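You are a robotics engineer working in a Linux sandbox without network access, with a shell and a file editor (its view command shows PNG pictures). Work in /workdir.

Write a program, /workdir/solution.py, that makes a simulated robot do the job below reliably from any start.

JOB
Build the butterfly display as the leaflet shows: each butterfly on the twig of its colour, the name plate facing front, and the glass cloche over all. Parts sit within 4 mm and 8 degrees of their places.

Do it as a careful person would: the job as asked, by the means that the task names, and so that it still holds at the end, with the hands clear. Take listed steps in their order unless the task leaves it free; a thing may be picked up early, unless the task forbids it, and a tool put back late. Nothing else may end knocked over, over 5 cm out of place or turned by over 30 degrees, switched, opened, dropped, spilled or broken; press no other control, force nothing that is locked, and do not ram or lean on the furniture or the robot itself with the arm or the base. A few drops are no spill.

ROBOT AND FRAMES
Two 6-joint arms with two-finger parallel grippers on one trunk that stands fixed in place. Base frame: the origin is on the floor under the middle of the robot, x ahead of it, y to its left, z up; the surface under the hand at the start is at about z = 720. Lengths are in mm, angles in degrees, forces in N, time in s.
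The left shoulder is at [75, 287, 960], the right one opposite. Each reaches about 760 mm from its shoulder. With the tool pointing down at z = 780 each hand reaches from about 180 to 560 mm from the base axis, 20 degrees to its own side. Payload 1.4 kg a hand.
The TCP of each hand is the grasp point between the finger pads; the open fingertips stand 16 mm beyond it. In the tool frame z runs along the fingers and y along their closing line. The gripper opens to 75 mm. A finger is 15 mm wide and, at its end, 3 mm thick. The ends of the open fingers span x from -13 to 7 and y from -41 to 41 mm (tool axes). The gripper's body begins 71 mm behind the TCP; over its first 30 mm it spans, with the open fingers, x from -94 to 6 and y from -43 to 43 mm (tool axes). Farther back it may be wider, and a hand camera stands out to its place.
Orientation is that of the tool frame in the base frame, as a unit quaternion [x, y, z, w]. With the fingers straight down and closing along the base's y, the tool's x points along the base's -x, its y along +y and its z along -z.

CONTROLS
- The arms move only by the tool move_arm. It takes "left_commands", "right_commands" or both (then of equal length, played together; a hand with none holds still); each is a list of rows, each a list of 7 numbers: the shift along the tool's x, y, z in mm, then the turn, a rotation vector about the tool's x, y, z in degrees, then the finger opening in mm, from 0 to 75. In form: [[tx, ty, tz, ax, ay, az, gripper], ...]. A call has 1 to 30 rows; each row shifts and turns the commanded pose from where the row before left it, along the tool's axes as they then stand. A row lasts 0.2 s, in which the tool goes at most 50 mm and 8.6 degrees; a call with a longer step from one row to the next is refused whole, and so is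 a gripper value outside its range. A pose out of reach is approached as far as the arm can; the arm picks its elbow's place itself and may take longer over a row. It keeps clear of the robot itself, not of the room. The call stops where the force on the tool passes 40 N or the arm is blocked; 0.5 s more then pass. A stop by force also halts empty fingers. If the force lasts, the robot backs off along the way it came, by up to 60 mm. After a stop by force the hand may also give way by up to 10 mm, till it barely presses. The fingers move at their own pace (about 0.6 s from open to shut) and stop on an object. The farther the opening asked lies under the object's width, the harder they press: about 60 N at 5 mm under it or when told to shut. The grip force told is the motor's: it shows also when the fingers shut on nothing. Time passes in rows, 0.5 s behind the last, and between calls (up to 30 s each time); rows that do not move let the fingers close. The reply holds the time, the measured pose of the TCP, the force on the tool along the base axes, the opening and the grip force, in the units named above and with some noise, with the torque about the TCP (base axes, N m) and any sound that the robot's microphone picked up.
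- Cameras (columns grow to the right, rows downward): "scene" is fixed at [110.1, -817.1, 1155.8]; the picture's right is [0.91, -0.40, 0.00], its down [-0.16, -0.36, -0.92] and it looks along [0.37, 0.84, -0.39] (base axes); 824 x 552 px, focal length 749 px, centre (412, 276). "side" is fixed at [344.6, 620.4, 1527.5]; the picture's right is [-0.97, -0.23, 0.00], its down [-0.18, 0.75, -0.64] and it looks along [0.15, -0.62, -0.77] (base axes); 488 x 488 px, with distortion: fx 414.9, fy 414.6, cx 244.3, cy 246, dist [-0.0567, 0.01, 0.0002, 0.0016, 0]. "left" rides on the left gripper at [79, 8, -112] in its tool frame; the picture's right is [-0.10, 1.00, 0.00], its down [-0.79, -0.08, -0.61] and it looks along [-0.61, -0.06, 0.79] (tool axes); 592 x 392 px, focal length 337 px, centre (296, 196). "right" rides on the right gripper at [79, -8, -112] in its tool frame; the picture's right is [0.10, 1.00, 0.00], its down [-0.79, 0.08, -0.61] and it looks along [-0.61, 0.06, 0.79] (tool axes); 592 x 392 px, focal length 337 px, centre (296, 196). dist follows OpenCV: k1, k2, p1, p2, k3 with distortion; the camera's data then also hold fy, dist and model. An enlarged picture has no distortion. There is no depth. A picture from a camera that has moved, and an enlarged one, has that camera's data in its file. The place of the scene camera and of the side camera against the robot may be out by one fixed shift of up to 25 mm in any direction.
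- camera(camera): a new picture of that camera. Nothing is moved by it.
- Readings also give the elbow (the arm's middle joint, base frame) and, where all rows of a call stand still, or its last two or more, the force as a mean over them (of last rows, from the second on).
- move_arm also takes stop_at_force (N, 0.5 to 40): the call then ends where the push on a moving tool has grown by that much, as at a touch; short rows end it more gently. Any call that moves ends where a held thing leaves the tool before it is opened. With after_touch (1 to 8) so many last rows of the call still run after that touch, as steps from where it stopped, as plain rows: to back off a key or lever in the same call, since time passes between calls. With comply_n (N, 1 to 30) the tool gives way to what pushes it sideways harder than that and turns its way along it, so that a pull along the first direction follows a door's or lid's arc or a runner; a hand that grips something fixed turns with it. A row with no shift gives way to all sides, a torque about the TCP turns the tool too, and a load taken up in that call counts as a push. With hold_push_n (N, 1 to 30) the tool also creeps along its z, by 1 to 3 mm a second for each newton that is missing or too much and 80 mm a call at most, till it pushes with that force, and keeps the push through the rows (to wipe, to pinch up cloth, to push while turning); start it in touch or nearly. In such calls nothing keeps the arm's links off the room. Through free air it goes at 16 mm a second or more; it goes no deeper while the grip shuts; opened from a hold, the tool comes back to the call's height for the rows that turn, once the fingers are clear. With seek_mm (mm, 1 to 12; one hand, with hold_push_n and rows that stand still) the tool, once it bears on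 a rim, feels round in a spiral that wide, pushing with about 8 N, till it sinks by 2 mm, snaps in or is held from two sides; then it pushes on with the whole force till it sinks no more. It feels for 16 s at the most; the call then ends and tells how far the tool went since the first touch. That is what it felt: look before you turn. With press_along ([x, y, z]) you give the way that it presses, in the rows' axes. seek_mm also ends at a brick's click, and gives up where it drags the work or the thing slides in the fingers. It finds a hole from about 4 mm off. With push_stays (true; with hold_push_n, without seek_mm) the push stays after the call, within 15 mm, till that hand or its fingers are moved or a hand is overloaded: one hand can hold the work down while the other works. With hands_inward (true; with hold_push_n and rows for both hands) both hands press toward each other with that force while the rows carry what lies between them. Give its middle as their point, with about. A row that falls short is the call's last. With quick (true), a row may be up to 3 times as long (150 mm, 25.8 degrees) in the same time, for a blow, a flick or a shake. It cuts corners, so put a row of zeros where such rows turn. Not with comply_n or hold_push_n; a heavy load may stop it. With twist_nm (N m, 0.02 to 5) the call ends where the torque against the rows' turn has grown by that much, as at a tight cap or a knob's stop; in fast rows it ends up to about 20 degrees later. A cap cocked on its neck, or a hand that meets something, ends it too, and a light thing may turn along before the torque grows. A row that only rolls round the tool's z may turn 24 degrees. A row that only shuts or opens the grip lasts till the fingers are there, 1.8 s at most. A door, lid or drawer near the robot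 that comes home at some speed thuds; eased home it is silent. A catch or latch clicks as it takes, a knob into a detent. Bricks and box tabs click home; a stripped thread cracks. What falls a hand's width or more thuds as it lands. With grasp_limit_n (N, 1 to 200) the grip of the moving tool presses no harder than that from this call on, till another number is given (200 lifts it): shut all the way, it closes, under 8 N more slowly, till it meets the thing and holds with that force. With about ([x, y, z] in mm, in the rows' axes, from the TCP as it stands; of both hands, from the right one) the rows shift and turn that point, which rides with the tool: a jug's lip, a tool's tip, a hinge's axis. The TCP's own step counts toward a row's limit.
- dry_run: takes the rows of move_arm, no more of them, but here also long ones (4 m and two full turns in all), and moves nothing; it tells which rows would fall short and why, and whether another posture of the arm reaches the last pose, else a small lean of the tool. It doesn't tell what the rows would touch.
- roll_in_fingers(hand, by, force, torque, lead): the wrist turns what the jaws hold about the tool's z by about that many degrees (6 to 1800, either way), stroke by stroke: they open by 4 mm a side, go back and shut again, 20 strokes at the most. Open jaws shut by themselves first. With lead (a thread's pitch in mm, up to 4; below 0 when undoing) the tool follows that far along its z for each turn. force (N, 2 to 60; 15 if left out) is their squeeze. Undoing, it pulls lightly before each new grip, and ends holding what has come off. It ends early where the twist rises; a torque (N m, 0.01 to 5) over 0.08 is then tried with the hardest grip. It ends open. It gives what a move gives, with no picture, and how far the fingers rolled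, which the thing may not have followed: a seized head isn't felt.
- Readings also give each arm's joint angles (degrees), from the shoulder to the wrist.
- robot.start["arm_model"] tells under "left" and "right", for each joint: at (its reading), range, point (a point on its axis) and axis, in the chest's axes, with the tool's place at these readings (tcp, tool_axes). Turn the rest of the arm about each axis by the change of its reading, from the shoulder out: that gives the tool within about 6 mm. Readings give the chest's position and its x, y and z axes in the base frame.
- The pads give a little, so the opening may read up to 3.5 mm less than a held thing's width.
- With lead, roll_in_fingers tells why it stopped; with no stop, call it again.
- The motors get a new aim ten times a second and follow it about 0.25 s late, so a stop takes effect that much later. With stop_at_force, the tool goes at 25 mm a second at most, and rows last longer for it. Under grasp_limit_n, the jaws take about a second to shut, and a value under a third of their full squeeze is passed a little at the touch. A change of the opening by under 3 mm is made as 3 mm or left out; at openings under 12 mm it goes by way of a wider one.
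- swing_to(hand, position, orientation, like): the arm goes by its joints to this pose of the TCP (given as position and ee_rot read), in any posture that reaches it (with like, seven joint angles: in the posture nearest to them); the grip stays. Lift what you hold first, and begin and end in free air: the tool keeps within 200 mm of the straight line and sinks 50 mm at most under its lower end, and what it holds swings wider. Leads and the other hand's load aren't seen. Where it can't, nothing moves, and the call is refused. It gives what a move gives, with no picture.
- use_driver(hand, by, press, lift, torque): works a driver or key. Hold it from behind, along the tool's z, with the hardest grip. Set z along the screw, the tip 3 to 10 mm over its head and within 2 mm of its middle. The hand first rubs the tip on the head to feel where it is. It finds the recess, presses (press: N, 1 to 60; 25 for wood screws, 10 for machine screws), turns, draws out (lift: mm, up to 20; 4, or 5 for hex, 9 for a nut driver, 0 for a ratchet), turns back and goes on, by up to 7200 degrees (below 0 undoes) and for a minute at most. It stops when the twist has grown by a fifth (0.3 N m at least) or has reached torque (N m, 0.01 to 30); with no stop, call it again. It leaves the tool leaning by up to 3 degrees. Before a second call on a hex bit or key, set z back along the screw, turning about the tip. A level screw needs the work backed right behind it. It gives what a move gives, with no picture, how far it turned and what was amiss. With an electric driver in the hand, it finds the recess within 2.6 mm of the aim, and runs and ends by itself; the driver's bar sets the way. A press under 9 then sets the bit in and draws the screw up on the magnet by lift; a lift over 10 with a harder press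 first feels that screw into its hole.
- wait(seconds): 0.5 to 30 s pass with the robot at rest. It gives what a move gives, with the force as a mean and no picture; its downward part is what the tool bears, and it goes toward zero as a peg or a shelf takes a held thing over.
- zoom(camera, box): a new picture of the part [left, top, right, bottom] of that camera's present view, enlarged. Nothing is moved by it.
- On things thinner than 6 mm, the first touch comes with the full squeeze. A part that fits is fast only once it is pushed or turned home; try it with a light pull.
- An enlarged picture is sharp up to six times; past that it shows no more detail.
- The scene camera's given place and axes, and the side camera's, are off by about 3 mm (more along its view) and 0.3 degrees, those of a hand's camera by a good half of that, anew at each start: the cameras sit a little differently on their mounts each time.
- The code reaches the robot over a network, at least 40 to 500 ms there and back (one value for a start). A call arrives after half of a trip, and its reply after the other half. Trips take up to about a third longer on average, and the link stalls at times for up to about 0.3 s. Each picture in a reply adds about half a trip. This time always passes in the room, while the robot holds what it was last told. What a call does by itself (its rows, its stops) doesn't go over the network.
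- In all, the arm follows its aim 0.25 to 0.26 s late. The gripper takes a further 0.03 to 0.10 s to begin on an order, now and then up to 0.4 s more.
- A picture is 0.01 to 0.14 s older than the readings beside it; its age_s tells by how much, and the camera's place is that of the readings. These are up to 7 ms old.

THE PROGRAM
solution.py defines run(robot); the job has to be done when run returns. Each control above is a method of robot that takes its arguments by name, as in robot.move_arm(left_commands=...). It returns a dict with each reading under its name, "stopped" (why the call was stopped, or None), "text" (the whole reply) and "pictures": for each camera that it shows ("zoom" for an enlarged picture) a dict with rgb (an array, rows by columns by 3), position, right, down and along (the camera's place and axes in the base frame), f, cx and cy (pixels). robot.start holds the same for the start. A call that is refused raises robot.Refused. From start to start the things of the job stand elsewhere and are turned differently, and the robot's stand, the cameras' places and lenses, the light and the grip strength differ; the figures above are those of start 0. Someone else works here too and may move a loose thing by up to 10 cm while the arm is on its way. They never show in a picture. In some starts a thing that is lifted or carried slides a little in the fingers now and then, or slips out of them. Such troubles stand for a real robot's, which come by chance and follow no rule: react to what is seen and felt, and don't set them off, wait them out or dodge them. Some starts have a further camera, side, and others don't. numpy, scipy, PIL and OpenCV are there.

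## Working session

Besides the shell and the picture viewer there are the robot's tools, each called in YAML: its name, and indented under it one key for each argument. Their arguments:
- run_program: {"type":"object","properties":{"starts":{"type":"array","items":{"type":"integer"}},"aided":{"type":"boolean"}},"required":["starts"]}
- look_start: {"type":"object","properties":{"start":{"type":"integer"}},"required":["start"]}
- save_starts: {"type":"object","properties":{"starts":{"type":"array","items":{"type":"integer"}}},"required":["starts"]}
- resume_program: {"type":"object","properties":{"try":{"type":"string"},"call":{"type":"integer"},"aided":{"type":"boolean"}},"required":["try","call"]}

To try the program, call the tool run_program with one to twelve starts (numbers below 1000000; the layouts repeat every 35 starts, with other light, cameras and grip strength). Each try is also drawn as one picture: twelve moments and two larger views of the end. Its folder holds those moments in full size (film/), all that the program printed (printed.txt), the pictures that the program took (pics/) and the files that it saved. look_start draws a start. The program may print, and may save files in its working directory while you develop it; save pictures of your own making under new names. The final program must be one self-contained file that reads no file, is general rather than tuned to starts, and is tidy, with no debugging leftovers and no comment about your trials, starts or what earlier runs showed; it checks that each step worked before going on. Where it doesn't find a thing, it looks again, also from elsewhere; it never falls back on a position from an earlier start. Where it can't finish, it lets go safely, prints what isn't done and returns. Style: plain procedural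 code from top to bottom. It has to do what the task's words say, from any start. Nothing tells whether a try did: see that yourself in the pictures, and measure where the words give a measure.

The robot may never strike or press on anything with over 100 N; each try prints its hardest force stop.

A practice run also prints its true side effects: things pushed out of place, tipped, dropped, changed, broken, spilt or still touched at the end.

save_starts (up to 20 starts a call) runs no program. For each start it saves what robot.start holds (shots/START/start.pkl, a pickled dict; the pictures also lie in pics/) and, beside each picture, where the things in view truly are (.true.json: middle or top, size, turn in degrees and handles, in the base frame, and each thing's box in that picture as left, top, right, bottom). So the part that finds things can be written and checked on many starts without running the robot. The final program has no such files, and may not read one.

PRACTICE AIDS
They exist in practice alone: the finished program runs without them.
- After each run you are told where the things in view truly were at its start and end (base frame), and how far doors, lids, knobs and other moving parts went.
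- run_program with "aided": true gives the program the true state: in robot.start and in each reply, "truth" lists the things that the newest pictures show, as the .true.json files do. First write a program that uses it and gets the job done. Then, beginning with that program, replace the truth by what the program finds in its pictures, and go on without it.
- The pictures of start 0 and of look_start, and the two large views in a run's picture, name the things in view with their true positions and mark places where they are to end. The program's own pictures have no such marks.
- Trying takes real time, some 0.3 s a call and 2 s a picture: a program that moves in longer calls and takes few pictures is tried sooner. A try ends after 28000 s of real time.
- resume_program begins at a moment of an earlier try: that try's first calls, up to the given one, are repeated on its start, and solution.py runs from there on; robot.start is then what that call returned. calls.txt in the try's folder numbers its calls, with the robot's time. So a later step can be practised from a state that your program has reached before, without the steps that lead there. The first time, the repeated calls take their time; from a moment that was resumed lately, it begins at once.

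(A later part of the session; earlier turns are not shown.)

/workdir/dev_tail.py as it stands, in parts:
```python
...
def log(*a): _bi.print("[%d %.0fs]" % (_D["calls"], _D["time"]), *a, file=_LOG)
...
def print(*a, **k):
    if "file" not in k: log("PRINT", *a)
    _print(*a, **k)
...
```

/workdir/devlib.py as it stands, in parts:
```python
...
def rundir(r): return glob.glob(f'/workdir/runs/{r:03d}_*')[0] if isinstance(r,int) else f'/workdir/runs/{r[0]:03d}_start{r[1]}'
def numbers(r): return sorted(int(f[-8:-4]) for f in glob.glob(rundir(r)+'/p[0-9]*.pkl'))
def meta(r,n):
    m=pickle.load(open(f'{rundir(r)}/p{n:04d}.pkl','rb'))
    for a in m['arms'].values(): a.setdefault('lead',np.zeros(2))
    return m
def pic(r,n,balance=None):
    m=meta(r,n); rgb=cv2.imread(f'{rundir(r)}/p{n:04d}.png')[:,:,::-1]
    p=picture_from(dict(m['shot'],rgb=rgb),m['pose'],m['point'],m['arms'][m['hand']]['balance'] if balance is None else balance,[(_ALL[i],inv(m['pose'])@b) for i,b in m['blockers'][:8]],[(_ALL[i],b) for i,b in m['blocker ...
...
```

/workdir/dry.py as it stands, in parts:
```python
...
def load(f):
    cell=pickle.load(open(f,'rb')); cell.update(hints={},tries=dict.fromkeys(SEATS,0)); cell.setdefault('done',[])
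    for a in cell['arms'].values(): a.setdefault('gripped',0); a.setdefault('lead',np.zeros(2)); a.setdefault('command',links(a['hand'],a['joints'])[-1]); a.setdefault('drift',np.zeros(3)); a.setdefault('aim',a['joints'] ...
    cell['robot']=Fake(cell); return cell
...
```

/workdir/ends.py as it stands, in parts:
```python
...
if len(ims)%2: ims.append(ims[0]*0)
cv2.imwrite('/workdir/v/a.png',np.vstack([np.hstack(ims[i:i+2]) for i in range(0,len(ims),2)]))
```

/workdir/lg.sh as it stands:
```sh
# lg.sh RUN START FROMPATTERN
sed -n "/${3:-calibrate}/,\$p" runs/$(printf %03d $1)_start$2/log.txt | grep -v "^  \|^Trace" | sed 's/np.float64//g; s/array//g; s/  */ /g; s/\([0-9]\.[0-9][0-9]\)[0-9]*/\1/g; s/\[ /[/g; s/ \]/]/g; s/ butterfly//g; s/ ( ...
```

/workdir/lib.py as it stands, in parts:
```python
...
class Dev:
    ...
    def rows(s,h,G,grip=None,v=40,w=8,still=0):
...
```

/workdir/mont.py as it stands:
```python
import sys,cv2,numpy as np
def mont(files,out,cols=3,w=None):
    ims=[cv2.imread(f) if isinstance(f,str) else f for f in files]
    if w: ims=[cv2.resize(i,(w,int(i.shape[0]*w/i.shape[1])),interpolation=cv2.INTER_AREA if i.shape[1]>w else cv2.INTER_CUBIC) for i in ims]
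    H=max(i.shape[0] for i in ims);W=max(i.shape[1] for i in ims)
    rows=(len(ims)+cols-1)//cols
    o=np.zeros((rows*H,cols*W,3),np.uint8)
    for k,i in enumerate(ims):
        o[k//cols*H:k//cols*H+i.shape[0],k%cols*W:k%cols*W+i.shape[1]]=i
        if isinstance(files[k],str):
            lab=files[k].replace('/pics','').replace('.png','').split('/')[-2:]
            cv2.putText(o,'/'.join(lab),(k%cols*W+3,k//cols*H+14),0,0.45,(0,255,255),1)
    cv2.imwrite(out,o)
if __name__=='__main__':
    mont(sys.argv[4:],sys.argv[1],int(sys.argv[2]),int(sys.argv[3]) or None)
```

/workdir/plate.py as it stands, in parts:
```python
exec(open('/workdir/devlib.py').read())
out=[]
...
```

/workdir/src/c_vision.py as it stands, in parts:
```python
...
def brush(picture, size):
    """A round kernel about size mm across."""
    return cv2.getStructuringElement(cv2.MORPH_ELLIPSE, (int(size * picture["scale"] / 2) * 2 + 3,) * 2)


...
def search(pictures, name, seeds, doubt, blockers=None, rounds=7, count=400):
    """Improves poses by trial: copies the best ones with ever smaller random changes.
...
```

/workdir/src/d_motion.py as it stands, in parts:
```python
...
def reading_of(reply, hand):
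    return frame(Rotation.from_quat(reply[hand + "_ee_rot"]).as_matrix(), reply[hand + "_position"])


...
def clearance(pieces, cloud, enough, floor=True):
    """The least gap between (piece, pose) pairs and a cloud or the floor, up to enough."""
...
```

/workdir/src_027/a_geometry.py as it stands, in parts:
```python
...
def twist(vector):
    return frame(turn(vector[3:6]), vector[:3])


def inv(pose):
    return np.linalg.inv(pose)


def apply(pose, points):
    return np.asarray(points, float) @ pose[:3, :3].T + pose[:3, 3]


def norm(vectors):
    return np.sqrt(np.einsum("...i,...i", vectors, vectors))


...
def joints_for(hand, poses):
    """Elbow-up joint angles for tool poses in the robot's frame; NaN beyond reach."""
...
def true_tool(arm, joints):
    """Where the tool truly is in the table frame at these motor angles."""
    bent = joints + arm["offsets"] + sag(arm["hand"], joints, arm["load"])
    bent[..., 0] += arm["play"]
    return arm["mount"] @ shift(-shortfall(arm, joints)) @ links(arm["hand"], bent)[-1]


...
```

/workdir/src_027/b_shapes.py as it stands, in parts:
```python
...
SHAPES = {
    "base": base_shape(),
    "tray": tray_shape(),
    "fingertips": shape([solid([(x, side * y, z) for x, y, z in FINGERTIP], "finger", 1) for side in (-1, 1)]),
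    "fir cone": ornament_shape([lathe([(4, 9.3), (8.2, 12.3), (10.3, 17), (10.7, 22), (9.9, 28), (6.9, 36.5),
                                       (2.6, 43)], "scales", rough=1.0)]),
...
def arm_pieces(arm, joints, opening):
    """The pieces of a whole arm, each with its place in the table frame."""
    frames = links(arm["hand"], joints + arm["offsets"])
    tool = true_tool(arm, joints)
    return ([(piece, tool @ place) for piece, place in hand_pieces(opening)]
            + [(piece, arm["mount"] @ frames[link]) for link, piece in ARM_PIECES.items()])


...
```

run_program:
  starts: [44,51,52,54,55,58]

```text
start 44: the program ran to its end; ended at 558 s after 342 calls; force stops 0; side effects: none; picture: runs/032_start44/film.png
truly, at the start (base frame, mm): round cloche base middle [431.0, -158.0, 747.0], turned -90.0 degrees; lower branch middle [362.0, 32.0, 765.0], turned -90.0 degrees; blue butterfly middle [410.0, -418.0, 763.0], turned -90.0 degrees; orange butterfly middle [485.0, -448.0, 763.0], turned -90.0 degrees; white butterfly middle [335.0, -463.0, 763.0], turned -90.0 degrees; green butterfly middle [485.0, -298.0, 763.0], turned -90.0 degrees; upper branch middle [470.0, 27.0, 764.0], turned -90.0 degrees; yellow butterfly middle [335.0, -538.0, 763.0], turned -90.0 degrees; red butterfly middle [485.0, -373.0, 763.0], turned -90.0 degrees; pink butterfly middle [335.0, -388.0, 763.0], turned -90.0 degrees; teal butterfly middle [410.0, -493.0, 763.0], turned -90.0 degrees; purple butterfly middle [410.0, -343.0, 763.0], turned -90.0 degrees; snail shell middle [340.0, 325.0, 735.0], turned 58.0 degrees; toadstool middle [369.0, 148.0, 750.0], turned -90.0 degrees; fir cone middle [299.0, 275.0, 751.0], turned 70.0 degrees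; butterfly name plate middle [291.0, -158.0, 748.0], turned -90.0 degrees
truly, at the end (base frame, mm): round cloche base middle [431.0, -158.0, 747.0], turned -90.0 degrees; lower branch middle [362.0, 32.0, 765.0], turned -89.0 degrees; blue butterfly middle [410.0, -418.0, 763.0], turned -90.0 degrees; orange butterfly middle [485.0, -448.0, 763.0], turned -90.0 degrees; white butterfly middle [335.0, -463.0, 763.0], turned -90.0 degrees; green butterfly middle [485.0, -298.0, 763.0], turned -90.0 degrees; upper branch middle [470.0, 27.0, 764.0], turned -90.0 degrees; yellow butterfly middle [335.0, -538.0, 763.0], turned -90.0 degrees; red butterfly middle [485.0, -373.0, 763.0], turned -90.0 degrees; pink butterfly middle [335.0, -388.0, 763.0], turned -90.0 degrees; teal butterfly middle [410.0, -493.0, 763.0], turned -90.0 degrees; purple butterfly middle [410.0, -343.0, 763.0], turned -90.0 degrees; snail shell middle [397.0, -158.0, 773.0], turned -36.0 degrees; toadstool middle [397.0, -116.0, 778.0], turned 144.0 degrees; fir cone middle [410.0, 18.0, 740.0], turned 23.0 degrees; butterfly name plate middle [371.0, -158.0, 771.0], turned -90.0 degrees
abort at fir cone

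start 51: the program ran to its end; ended at 1727 s after 961 calls; force stops 0; side effects: none; picture: runs/032_start51/film.png
truly, at the start (base frame, mm): round cloche base middle [478.0, -54.0, 747.0], turned -90.0 degrees; lower branch middle [409.0, 136.0, 765.0], turned -90.0 degrees; blue butterfly middle [458.0, -314.0, 763.0], turned -90.0 degrees; orange butterfly middle [533.0, -344.0, 763.0], turned -90.0 degrees; white butterfly middle [383.0, -359.0, 763.0], turned -90.0 degrees; green butterfly middle [533.0, -194.0, 763.0], turned -90.0 degrees; upper branch middle [550.0, 126.0, 768.0], turned -90.0 degrees; yellow butterfly middle [383.0, -434.0, 763.0], turned -90.0 degrees; red butterfly middle [533.0, -269.0, 763.0], turned -90.0 degrees; pink butterfly middle [383.0, -284.0, 763.0], turned -90.0 degrees; teal butterfly middle [458.0, -389.0, 763.0], turned -90.0 degrees; purple butterfly middle [458.0, -239.0, 763.0], turned -90.0 degrees; snail shell middle [376.0, 416.0, 735.0], turned -12.0 degrees; toadstool middle [338.0, 197.0, 750.0], turned 72.0 degrees; fir cone middle [339.0, 406.0, 742.0], turned 27.0 degrees; butterfly name plate middle [338.0, -54.0, 748.0], turned -90.0 degrees
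truly, at the end (base frame, mm): round cloche base middle [478.0, -54.0, 747.0], turned -90.0 degrees; lower branch middle [499.0, -55.0, 784.0], turned -90.0 degrees; blue butterfly middle [484.0, -1.0, 816.0], turned -90.0 degrees; orange butterfly middle [420.0, -292.0, 734.0], turned 6.0 degrees; white butterfly middle [525.0, -30.0, 816.0], turned -90.0 degrees; green butterfly middle [482.0, -328.0, 738.0], turned 158.0 degrees; upper branch middle [550.0, 126.0, 768.0], turned -90.0 degrees; yellow butterfly middle [385.0, -434.0, 763.0], turned 38.0 degrees; red butterfly middle [533.0, -269.0, 763.0], turned -90.0 degrees; pink butterfly middle [385.0, -283.0, 763.0], turned -90.0 degrees; teal butterfly middle [460.0, -388.0, 763.0], turned -90.0 degrees; purple butterfly middle [458.0, -239.0, 763.0], turned -90.0 degrees; snail shell middle [445.0, -54.0, 773.0], turned 12.0 degrees; toadstool middle [445.0, -11.0, 778.0], turned 55.0 degrees; fir cone middle [444.0, -97.0, 779.0], turned -173.0 degrees; butterfly name plate middle [418.0, -54.0, 771.0], turned -90.0 degrees
abort at green butterfly

start 52: the program ran to its end; ended at 947 s after 632 calls; force stops 0; side effects: flutter board is still touched; picture: runs/032_start52/film.png
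truly, at the start (base frame, mm): round cloche base middle [522.0, 0.0, 747.0], turned -90.0 degrees; lower branch middle [387.0, 172.0, 750.0], turned -84.0 degrees; blue butterfly middle [502.0, -260.0, 763.0], turned -90.0 degrees; orange butterfly middle [577.0, -290.0, 763.0], turned -90.0 degrees; white butterfly middle [427.0, -305.0, 763.0], turned -90.0 degrees; green butterfly middle [577.0, -140.0, 763.0], turned -90.0 degrees; upper branch middle [641.0, 180.0, 764.0], turned -131.0 degrees; yellow butterfly middle [427.0, -380.0, 763.0], turned -90.0 degrees; red butterfly middle [577.0, -215.0, 763.0], turned -90.0 degrees; pink butterfly middle [427.0, -230.0, 763.0], turned -90.0 degrees; teal butterfly middle [502.0, -335.0, 763.0], turned -90.0 degrees; purple butterfly middle [502.0, -185.0, 763.0], turned -90.0 degrees; snail shell middle [497.0, 208.0, 744.0], turned -55.0 degrees; toadstool middle [511.0, 484.0, 741.0], turned 115.0 degrees; fir cone middle [377.0, 342.0, 751.0], turned 20.0 degrees; butterfly name plate middle [382.0, 0.0, 748.0], turned -90.0 degrees
truly, at the end (base frame, mm): round cloche base middle [522.0, 0.0, 747.0], turned -90.0 degrees; lower branch middle [542.0, 0.0, 784.0], turned -90.0 degrees; blue butterfly middle [525.0, 54.0, 816.0], turned -88.0 degrees; orange butterfly middle [526.0, -52.0, 816.0], turned -91.0 degrees; white butterfly middle [575.0, -111.0, 748.0], turned -103.0 degrees; green butterfly middle [566.0, -25.0, 816.0], turned -90.0 degrees; upper branch middle [641.0, 180.0, 764.0], turned -131.0 degrees; yellow butterfly middle [430.0, -380.0, 763.0], turned -90.0 degrees; red butterfly middle [577.0, -215.0, 763.0], turned -90.0 degrees; pink butterfly middle [427.0, -230.0, 763.0],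 turned -90.0 degrees; teal butterfly middle [502.0, -335.0, 763.0], turned -90.0 degrees; purple butterfly middle [502.0, -185.0, 763.0], turned -90.0 degrees; snail shell middle [488.0, 0.0, 773.0], turned -34.0 degrees; toadstool middle [489.0, 43.0, 778.0], turned -18.0 degrees; fir cone middle [488.0, -44.0, 779.0], turned 73.0 degrees; butterfly name plate middle [462.0, -1.0, 771.0], turned -90.0 degrees
abort at white butterfly

start 54: the program ran to its end; ended at 1765 s after 1027 calls; force stops 0; side effects: none; picture: runs/032_start54/film.png
truly, at the start (base frame, mm): round cloche base middle [475.0, -57.0, 747.0], turned -92.0 degrees; lower branch middle [414.0, 136.0, 765.0], turned -92.0 degrees; blue butterfly middle [444.0, -316.0, 763.0], turned -92.0 degrees; orange butterfly middle [518.0, -349.0, 763.0], turned -92.0 degrees; white butterfly middle [367.0, -358.0, 763.0], turned -92.0 degrees; green butterfly middle [524.0, -199.0, 763.0], turned -92.0 degrees; upper branch middle [555.0, 120.0, 768.0], turned -92.0 degrees; yellow butterfly middle [364.0, -433.0, 763.0], turned -92.0 degrees; red butterfly middle [521.0, -274.0, 763.0], turned -92.0 degrees; pink butterfly middle [371.0, -283.0, 763.0], turned -92.0 degrees; teal butterfly middle [441.0, -391.0, 763.0], turned -92.0 degrees; purple butterfly middle [447.0, -241.0, 763.0], turned -92.0 degrees; snail shell middle [427.0, 309.0, 744.0], turned 160.0 degrees; toadstool middle [351.0, 345.0, 750.0], turned -178.0 degrees; fir cone middle [338.0, 253.0, 751.0], turned -90.0 degrees; butterfly name plate middle [335.0, -51.0, 748.0], turned -92.0 degrees
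truly, at the end (base frame, mm): round cloche base middle [475.0, -57.0, 747.0], turned -92.0 degrees; lower branch middle [495.0, -58.0, 784.0], turned -93.0 degrees; blue butterfly middle [482.0, -3.0, 816.0], turned -93.0 degrees; orange butterfly middle [477.0, -110.0, 816.0], turned -94.0 degrees; white butterfly middle [410.0, -258.0, 734.0], turned 7.0 degrees; green butterfly middle [529.0, -179.0, 747.0], turned -32.0 degrees; upper branch middle [555.0, 120.0, 768.0], turned -92.0 degrees; yellow butterfly middle [362.0, -435.0, 763.0], turned -75.0 degrees; red butterfly middle [521.0, -274.0, 763.0], turned -92.0 degrees; pink butterfly middle [368.0, -283.0, 763.0], turned -92.0 degrees; teal butterfly middle [443.0, -389.0, 763.0], turned -97.0 degrees; purple butterfly middle [447.0, -239.0, 763.0], turned -92.0 degrees; snail shell middle [441.0, -56.0, 773.0], turned 11.0 degrees; toadstool middle [443.0, -13.0, 778.0], turned -156.0 degrees; fir cone middle [439.0, -98.0, 779.0], turned -77.0 degrees; butterfly name plate middle [415.0, -54.0, 771.0], turned -93.0 degrees
abort at white butterfly

start 55: the program ran to its end; ended at 2040 s after 1106 calls; force stops 0; side effects: none; picture: runs/032_start55/film.png
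truly, at the start (base frame, mm): round cloche base middle [472.0, -100.0, 747.0], turned -90.0 degrees; lower branch middle [357.0, 91.0, 761.0], turned -59.0 degrees; blue butterfly middle [452.0, -360.0, 763.0], turned -90.0 degrees; orange butterfly middle [527.0, -390.0, 763.0], turned -90.0 degrees; white butterfly middle [377.0, -405.0, 763.0], turned -90.0 degrees; green butterfly middle [527.0, -240.0, 763.0], turned -90.0 degrees; upper branch middle [596.0, 73.0, 764.0], turned 110.0 degrees; yellow butterfly middle [377.0, -480.0, 763.0], turned -90.0 degrees; red butterfly middle [527.0, -315.0, 763.0], turned -90.0 degrees; pink butterfly middle [377.0, -330.0, 763.0], turned -90.0 degrees; teal butterfly middle [452.0, -435.0, 763.0], turned -90.0 degrees; purple butterfly middle [452.0, -285.0, 763.0], turned -90.0 degrees; snail shell middle [480.0, 113.0, 744.0], turned -99.0 degrees; toadstool middle [360.0, 381.0, 741.0], turned -157.0 degrees; fir cone middle [419.0, 264.0, 751.0], turned -176.0 degrees; butterfly name plate middle [332.0, -100.0, 748.0], turned -90.0 degrees
truly, at the end (base frame, mm): round cloche base middle [472.0, -100.0, 747.0], turned -90.0 degrees; lower branch middle [492.0, -101.0, 784.0], turned -91.0 degrees; blue butterfly middle [475.0, -48.0, 816.0], turned -92.0 degrees; orange butterfly middle [475.0, -152.0, 816.0], turned -91.0 degrees; white butterfly middle [356.0, -121.0, 737.0], turned -157.0 degrees; green butterfly middle [585.0, -518.0, 734.0], turned -89.0 degrees; upper branch middle [596.0, 73.0, 764.0], turned 110.0 degrees; yellow butterfly middle [375.0, -480.0, 763.0], turned -90.0 degrees; red butterfly middle [527.0, -315.0, 763.0], turned -90.0 degrees; pink butterfly middle [375.0, -328.0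, 763.0], turned -90.0 degrees; teal butterfly middle [454.0, -434.0, 763.0], turned -126.0 degrees; purple butterfly middle [450.0, -285.0, 763.0], turned -167.0 degrees; snail shell middle [438.0, -100.0, 773.0], turned -104.0 degrees; toadstool middle [439.0, -57.0, 778.0], turned 56.0 degrees; fir cone middle [438.0, -144.0, 779.0], turned 112.0 degrees; butterfly name plate middle [412.0, -100.0, 771.0], turned -90.0 degrees
abort at white butterfly

start 58: the program ran to its end; ended at 1067 s after 694 calls; force stops 0; side effects: none; picture: runs/032_start58/film.png
truly, at the start (base frame, mm): round cloche base middle [469.0, -42.0, 747.0], turned -91.0 degrees; lower branch middle [312.0, 113.0, 759.0], turned -77.0 degrees; blue butterfly middle [444.0, -302.0, 763.0], turned -91.0 degrees; orange butterfly middle [519.0, -333.0, 763.0], turned -91.0 degrees; white butterfly middle [368.0, -345.0, 763.0], turned -91.0 degrees; green butterfly middle [521.0, -183.0, 763.0], turned -91.0 degrees; upper branch middle [511.0, 143.0, 764.0], turned -106.0 degrees; yellow butterfly middle [367.0, -420.0, 763.0], turned -91.0 degrees; red butterfly middle [520.0, -258.0, 763.0], turned -91.0 degrees; pink butterfly middle [370.0, -270.0, 763.0], turned -91.0 degrees; teal butterfly middle [443.0, -376.0, 763.0], turned -91.0 degrees; purple butterfly middle [446.0, -227.0, 763.0], turned -91.0 degrees; snail shell middle [335.0, 241.0, 744.0], turned 27.0 degrees; toadstool middle [413.0, 418.0, 741.0], turned -35.0 degrees; fir cone middle [329.0, 442.0, 742.0], turned -35.0 degrees; butterfly name plate middle [329.0, -39.0, 748.0], turned -91.0 degrees
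truly, at the end (base frame, mm): round cloche base middle [469.0, -42.0, 747.0], turned -91.0 degrees; lower branch middle [489.0, -42.0, 784.0], turned -92.0 degrees; blue butterfly middle [474.0, 10.0, 816.0], turned -93.0 degrees; orange butterfly middle [340.0, -11.0, 743.0], turned 100.0 degrees; white butterfly middle [515.0, -16.0, 816.0], turned -91.0 degrees; green butterfly middle [514.0, -67.0, 816.0], turned -91.0 degrees; upper branch middle [413.0, 184.0, 754.0], turned -82.0 degrees; yellow butterfly middle [367.0, -420.0, 763.0], turned -91.0 degrees; red butterfly middle [520.0, -258.0, 763.0], turned -91.0 degrees; pink butterfly middle [370.0, -269.0, 763.0], turned -90.0 degrees; teal butterfly middle [443.0, -376.0, 763.0], turned -91.0 degrees; purple butterfly middle [446.0, -227.0, 763.0], turned -91.0 degrees; snail shell middle [435.0, -41.0, 773.0], turned -161.0 degrees; toadstool middle [436.0, 2.0, 778.0], turned 84.0 degrees; fir cone middle [434.0, -84.0, 779.0], turned 156.0 degrees; butterfly name plate middle [410.0, -41.0, 771.0], turned -91.0 degrees
abort at orange butterfly
```

```bash
cd /workdir; for s in 44 51 52 54 55 58; do echo "--- $s"; grep -hE "DROP|PRINT|ABORT| ! |STOP" runs/032_start$s/log.txt | sed 's/^\[\([0-9]*\) [0-9]*s\]/\1/; s/ butterfly//; s/  */ /g; s/([0-9.]*s)//; s/PRINT //' | cut -c1-120 | uniq -f1 -c | sed 's/^ *1 //'; done
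```

```text
--- 44
104 DROP fir cone phase 3 [-49. 206. 48.]
106 fir cone: it is not in the fingers
      3 122 fir cone: no grip reaches both the part and its seat
276 name plate: it does not go in; trying again
      3 322 fir cone: no grip reaches both the part and its seat
342 ABORT
342 calls 342 robot time 558 real 748 cpu 122 rss 514
--- 51
116 fir cone: it does not go in; trying again
439 DROP green phase 1 [ 55. -142. -17.]
441 green: it is not in the fingers
      3 571 green: it was not found
843 DROP orange phase 2 [ 55. -289. 5.]
845 orange: it is not in the fingers
869 orange: the right hand finds no place to look from
933 ! right stopped in row 7 (right hand): the held thing left the tool; the commanded pose is now the measured one []
933 orange: the right arm was stopped on its way
943 orange: no grip reaches both the part and its seat
      3 953 green: no grip reaches both the part and its seat
961 ABORT
961 calls 961 robot time 1727 real 2725 cpu 415 rss 511
--- 52
369 DROP white phase 3 [ 50. -104. 65.]
370 ! right None ['heard: thud']
371 white: it is not in the fingers
      3 382 white: no grip reaches both the part and its seat
412 DROP green phase 3 [ 56. -138. 45.]
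414 green: it is not in the fingers
535 white: it is no longer where it was
607 plan white merit -137 right [-1 0 19] y-180 p-45 STOP [ 55. -290. -31. 0. 0. 80.] 
620 white: the right hand met something
624 plan white merit -106 right [ 0 0 17] y-180 p-40 STOP [ 55. -290. -31. 0. 0. 80.] 
632 white: the right hand met something
632 ABORT
632 calls 632 robot time 947 real 1288 cpu 228 rss 510
--- 54
107 fir cone: it does not sit in the fingers as expected; trying again
158 DROP snail phase 1 [-62. 365. -19.]
160 snail: it is not in the fingers
176 plan snail merit -42 left [ 2 0 20] y-10 p100 STOP [-142. 124. -24. 91. 52. -91.] 
304 DROP name plate phase 3 [-121. 1. 9.]
306 name plate: it is not in the fingers
463 DROP white phase 1 [ -95. -302. -16.]
465 white: it is not in the fingers
510 white: the fingers did not shut on it
      2 524 white: no grip reaches both the part and its seat
548 DROP green phase 2 [ 54. -139. 8.]
550 green: it is not in the fingers
701 green: it was not found
787 green: no grip reaches both the part and its seat
831 green: it is no longer where it was
890 orange: it does not go in; trying again
891 plan orange merit -38 right [ 2 2 15] y90 p-10 STOP [ -95. -305. -31. -0. -0. -100.] 
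925 orange: it does not go in; trying again
927 plan orange merit -43 right [ 4 1 15] y90 p-12 STOP [ 55. -290. -31. 0. 0. 160.] 
942 orange: it does not go in; trying again
944 plan orange merit -34 right [ 4 2 17] y90 p-10 STOP [ 55. -290. -31. 0. 0. 160.] 
      3 1019 white: no grip reaches both the part and its seat
1027 ABORT
1027 calls 1027 robot time 1765 real 2605 cpu 338 rss 512
--- 55
96 DROP fir cone phase 2 [-53. 364. -2.]
98 fir cone: it is not in the fingers
166 DROP snail phase 1 [ 9. 212. -20.]
168 snail: it is not in the fingers
351 DROP lower branch phase 1 [-129. 182. -22.]
429 DROP white phase 1 [ -97. -305. -16.]
431 white: it is not in the fingers
555 white: the right arm met something
702 white: it was not found
719 ! right None ['heard: thud']
725 white: the right hand met something
741 DROP green phase 3 [ 49. -75. 54.]
743 green: it is not in the fingers
753 green: no grip reaches both the part and its seat
757 plan green merit -89 right [ 0 0 18] y-180 p-95 STOP [-131. -146. -28. -107. 47. 95.] 
783 plan green merit -52 right [-1 0 19] y-180 p-45 STOP [ -95. -305. -31. 0. 0. 40.] 
811 green: it does not go in; trying again
861 orange: it does not go in; trying again
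909 white: it is no longer where it was
      2 1025 white: no grip reaches both the part and its seat
1106 ABORT
1106 calls 1106 robot time 2039 real 2935 cpu 435 rss 509
--- 58
97 DROP fir cone phase 3 [-32. 312. 137.]
98 ! left None ['heard: thud']
99 fir cone: it is not in the fingers
145 fir cone: it does not go in; trying again
188 DROP snail phase 2 [-142. 281. -1.]
190 snail: it is not in the fingers
348 plan lower branch merit -62 right [ 40 -26 42] y15 p-90 STOP [-125. -147. -21. -31. -91. -40.] 
372 plan lower branch merit -30 left [40 25 41] y60 p-45 STOP [-85. 190. -32. 0. 0. 180.] 
594 DROP orange phase 1 [ 51. -291. -18.]
596 orange: it is not in the fingers
664 orange: the fingers did not shut on it
      5 678 orange: no grip reaches both the part and its seat
694 ABORT
694 calls 694 robot time 1067 real 1399 cpu 174 rss 514
```

```bash
cd /workdir && cat > slides.py <<'E'
import glob,re,sys,numpy as np
tot=0
for d in sorted(glob.glob('/workdir/runs/0[23]*_start*')):
    r=int(d.split('/')[-1][:3])
    if r<int(sys.argv[1]): continue
    try: L=open(d+'/log.txt').read().split('\n')
    except: continue
    name=None; out=[]; n=0; k=0
    for l in L:
        if '=====' in l: name=l.split('===== ')[1].split()[0]
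        if '] take width' in l: n+=1; k=0
        m=re.search(r'^\[(\d+).*fit_held .* d\[(.*?)\]',l)
        if m:
            k+=1; v=np.array(m[2].split(),float)
            if (np.linalg.norm(v[:3])>3.8 and name!='cloche') or np.linalg.norm(v[3:5])>7 or abs(v[2])>3.3: out.append(f'{m[1]} {name}#{k} {v[:5].round().astype(int).tolist()}'.replace(', ',' '))
        if 'not in the fingers' in l and 'PRINT' in l and r!=32: out.append('LOST '+name)
    tot+=n
    if n: print(d.split('/')[-1].replace('_start','/'),n,*out,sep='; ')
print(tot)
E
python3 slides.py 20 | cut -c1-330
```

```text
020/0; 17
020/15; 12
020/18; 11
020/2; 20
020/7; 16
021/0; 17; 336 blue#1 [1 -3 3 -2 -1]; 399 white#2 [2 -2 -3 0 0]; 409 white#4 [-1 1 -4 0 2]; 415 white#5 [0 4 0 7 1]; 428 white#6 [0 -2 2 -7 -1]; 435 white#7 [0 -5 2 -7 0]; 522 green#1 [0 0 5 0 0]; 853 red#1 [0 -1 4 -2 -1]
021/13; 17; 179 snail#4 [-4 -1 -2 -2 -3]
021/18; 9; 428 lower#3 [4 0 -1 0 1]; 499 white#1 [0 -5 5 5 -2]; 548 white#6 [-5 0 0 -3 5]; 552 white#7 [1 3 -2 1 -1]; 844 green#2 [0 0 -4 -3 0]; 853 green#4 [1 -3 2 1 0]
021/3; 3; LOST snail
025/11; 18; 140 snail#1 [-3 2 -2 2 3]; 268 name#1 [0 4 4 1 0]; 476 orange#1 [0 -2 3 0 0]; 662 purple#1 [0 0 4 -1 -1]; 697 teal#1 [0 0 6 -1 0]
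025/14; 2; 115 fir#3 [-1 -4 2 -3 2]; 151 snail#1 [-1 1 0 12 19]; 157 snail#2 [3 -1 2 7 -5]
025/21; 16; 195 toadstool#1 [1 0 4 2 -1]; 232 name#1 [1 4 3 0 -2]; 605 pink#1 [0 -4 3 -1 0]; 646 yellow#1 [1 1 4 1 -4]
025/22; 5; 249 toadstool#2 [-1 0 7 -1 5]
025/24; 3; 210 name#1 [2 4 4 0 -4]
025/4; 17; 170 snail#4 [4 0 1 1 -1]; 174 snail#5 [-5 0 -1 0 0]; 250 name#1 [-1 4 -3 1 -2]; 253 name#2 [1 1 9 0 2]; 664 purple#1 [0 0 4 -1 -1]; 707 teal#1 [0 0 4 -1 -1]
026/14; 16; 218 toadstool#1 [0 -1 4 -2 0]; 257 name#1 [1 2 4 -2 -3]; 496 orange#3 [0 -4 0 -5 0]
026/22; 17; 259 name#1 [2 3 3 -1 -2]; 498 orange#1 [0 -3 3 -3 0]; 654 pink#1 [0 -3 2 -1 0]; 907 cloche#1 [-2 1 -5 0 0]
026/24; 18; 233 fir#5 [-1 0 1 1 11]; 253 fir#9 [5 -1 1 1 -2]; 379 name#1 [2 3 4 1 -4]; 629 orange#1 [-1 -1 4 0 1]; 939 red#1 [0 0 4 -1 -1]
026/37; 17; 261 name#1 [1 4 6 0 -1]
026/50; 18; 511 orange#1 [0 -3 4 -1 1]; 657 yellow#1 [0 0 4 -1 0]; 697 purple#1 [0 -1 4 -2 0]; 796 red#1 [1 1 5 -1 -1]
026/53; 18; 538 orange#1 [-2 -1 4 3 3]; 706 upper#1 [-2 -2 2 0 -1]
027/36; 18; 244 name#1 [1 4 3 -1 -2]; 310 lower#1 [1 0 4 0 -1]; 435 green#1 [0 -2 3 -1 0]; 725 yellow#1 [0 0 4 0 0]
027/40; 17; 332 blue#1 [-1 -4 1 0 0]; 409 green#1 [1 -1 5 0 -1]; 563 upper#1 [-4 1 0 0 0]
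027/41; 17; 752 purple#1 [-1 -4 1 0 1]; LOST cloche
027/43; 17; 386 blue#1 [0 -3 2 -1 0]; 425 white#1 [2 -3 2 -1 -3]; 491 green#1 [0 1 4 0 -2]; 535 orange#1 [0 -2 4 0 0]; 836 red#1 [2 -1 3 -2 -3]
027/45; 18; 347 blue#1 [-1 -3 2 0 0]
027/47; 17; 478 orange#1 [0 1 4 0 0]
028/41; 1; LOST cloche
029/41; 1; 952 cloche#6 [-1 0 -6 0 0]
030/41; 1
031/41; 16
032/44; 4
032/51; 7; 255 name#1 [2 4 3 -1 -2]; 357 blue#1 [0 -4 5 2 0]
032/52; 10; 328 blue#1 [-1 -4 1 -2 0]; 443 green#1 [0 -4 0 0 -1]
032/54; 10; 428 blue#1 [0 -3 3 -1 0]
032/55; 10; 290 name#1 [0 -1 4 0 0]; 302 name#4 [3 5 -2 -3 -5]; 305 name#5 [-4 3 2 3 5]; 359 lower#1 [-1 2 -16 1 1]; 396 blue#1 [0 0 5 0 0]; 798 green#1 [-2 0 5 -1 2]
032/58; 11; 144 fir#4 [-1 -2 9 1 -2]; 314 name#1 [1 3 3 0 -2]; 390 lower#1 [1 0 4 0 2]; 518 white#1 [0 -3 2 0 0]
462
```

```bash
cd /workdir && export OMP_NUM_THREADS=1; cat > multi.py <<'E'
# multi.py RUN/START:N ... -> v/a.png
exec(open('/workdir/devlib.py').read())
W=int(os.environ.get('W',450)); C=int(os.environ.get('C',4)); ims=[]
for a in sys.argv[1:]:
    r,n=a.split(':'); r=tuple(map(int,r.split('/'))); n=[k for k in numbers(r) if k<=int(n)][-1]
    I=cv2.imread(f'{rundir(r)}/p{n:04d}.png')[::-1,::-1]; I=cv2.resize(I,(W,W*2//3),interpolation=cv2.INTER_AREA)
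    cv2.putText(I,f'{r} {n}',(3,14),0,.5,(0,255,255),1); ims.append(I)
while len(ims)%C: ims.append(0*ims[0])
cv2.imwrite('/workdir/v/a.png',np.vstack([np.hstack(ims[i:i+C]) for i in range(0,len(ims),C)]))
E
python3 multi.py 32/44:336 32/44:338 32/51:959 32/51:941 32/52:380 32/52:622 32/54:1025 32/54:785 32/55:1023 32/55:751 32/58:692 32/58:656
```

```text
(no output)
```

View /workdir/v/a.png

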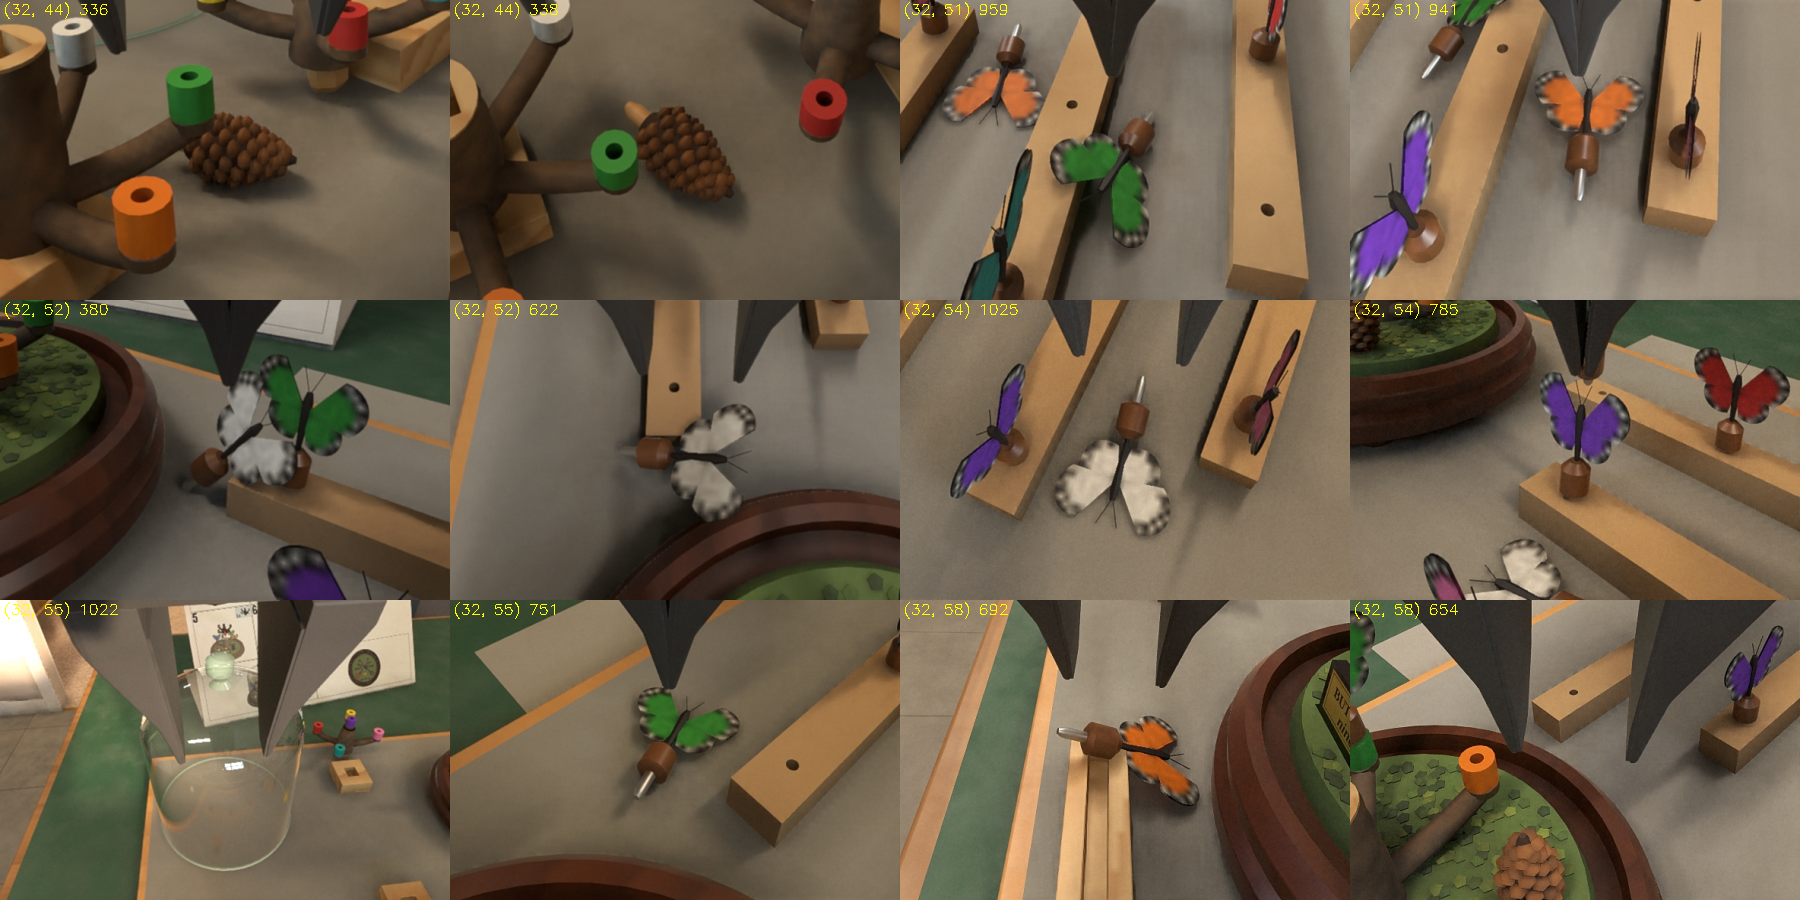

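```bash
cd /workdir && export OMP_NUM_THREADS=1; cat > brush.py <<'E'
# brush.py RUN/START [limit]: moves whose commanded path comes near known things
exec(open('/workdir/devlib.py').read())
r=tuple(map(int,sys.argv[1].split('/'))); lim=float(sys.argv[2]) if len(sys.argv)>2 else 1; first=int(sys.argv[3]) if len(sys.argv)>3 else 80
L=pickle.load(open(rundir(r)+'/log.pkl','rb')); ns=numbers(r)
for call,h,k,rep,cmd in L['moves']:
    if call<first: continue
    m=meta(r,[n for n in ns if n<=call][-1]); arm=m['arms'][h]; rows=np.array(k[h+'_commands'])
    T=reading_of(rep,h); best={}
    for row in rows[::-1]:
        for half in (0,1):
            j=joints_for(h,T)
            if not np.isnan(j).any():
                pieces=arm_pieces(arm,j,max(row[6],rep[h+'_width']))
                tool=true_tool(arm,j)
                if tool[2,3]<220:
                    for name,pose in m['poses'].items():
                        c=apply(pose,SHAPES[name]['cloud'])
                        if name!='tray' and norm(c.mean(0)-tool[:3,3])>300: continue
                        c=np.c_[c,np.zeros(len(c))]; c=c[np.argsort(-c[:,2])].T
                        best[name]=min(best.get(name,99),clearance(pieces,c,6,False))
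                    best['floor']=min(best.get('floor',99),clearance(pieces,np.zeros((4,0)),6))
            T=T@inv(twist(row[:6]/2))
    bad={n.split()[0]:round(float(v),1) for n,v in best.items() if v<lim}
    if bad: print(call,h[0],len(rows),bad,end='; ')
print()
E
python3 brush.py 32/51 3 441 & python3 brush.py 32/55 3 431 > /tmp/b55.txt; wait; cat /tmp/b55.txt
```

```text
441 r 3 {'green': -1.3}; 442 r 9 {'green': -1.3}; 840 r 2 {'orange': -1.3}; 841 r 2 {'orange': -1.3}; 842 r 6 {'tray': 1.2, 'orange': -2.3}; 843 r 4 {'orange': 2.6}; 
431 r 3 {'white': -1.0}; 432 r 6 {'white': -1.4}; 724 r 4 {'tray': 0.6}; 725 r 4 {'tray': -2.3, 'floor': -1.0}; 736 r 3 {'tray': 1.5}; 737 r 2 {'tray': 1.9, 'green': -2.2}; 738 r 2 {'tray': 1.9, 'green': -2.2}; 739 r 5 {'tray': 0.6, 'green': -1.8}; 740 r 4 {'green': -0.5}; 741 r 9 {'green': 0.7}; 768 r 3 {'floor': -0.5}; 769 r 2 {'green': -1.7, 'floor': -0.4}; 770 r 2 {'green': -1.7, 'floor': -0.4}; 771 r 6 {'lower': 1.2, 'green': -2.6, 'floor': -3.8}; 788 r 4 {'green': 2.0}; 789 r 3 {'green': 1.8, 'floor': 1.3}; 790 r 2 {'green': -0.8, 'floor': 1.1}; 791 r 2 {'green': -1.2, 'floor': 1.1}; 792 r 5 {'green': -1.5, 'floor': 2.6}; 803 r 4 {'tray': 1.9, 'floor': 2.4}; 806 r 3 {'tray': 1.6, 'floor': 1.9}; 807 r 3 {'tray': 1.7, 'floor': 1.7}; 808 r 3 {'tray': 2.0, 'floor': 1.6}; 811 r 6 {'tray': -3.4, 'floor': -10.2}; 818 r 5 {'floor': 2.5}; 831 r 4 {'tray': 2.7}; 834 r 2 {'orange': -0.8}; 835 r 2 {'orange': -0.8}; 836 r 5 {'tray': 2.2, 'orange': -1.6}; 861 r 5 {'lower': 2.1}; 881 r 3 {'lower': 2.1}; 
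```

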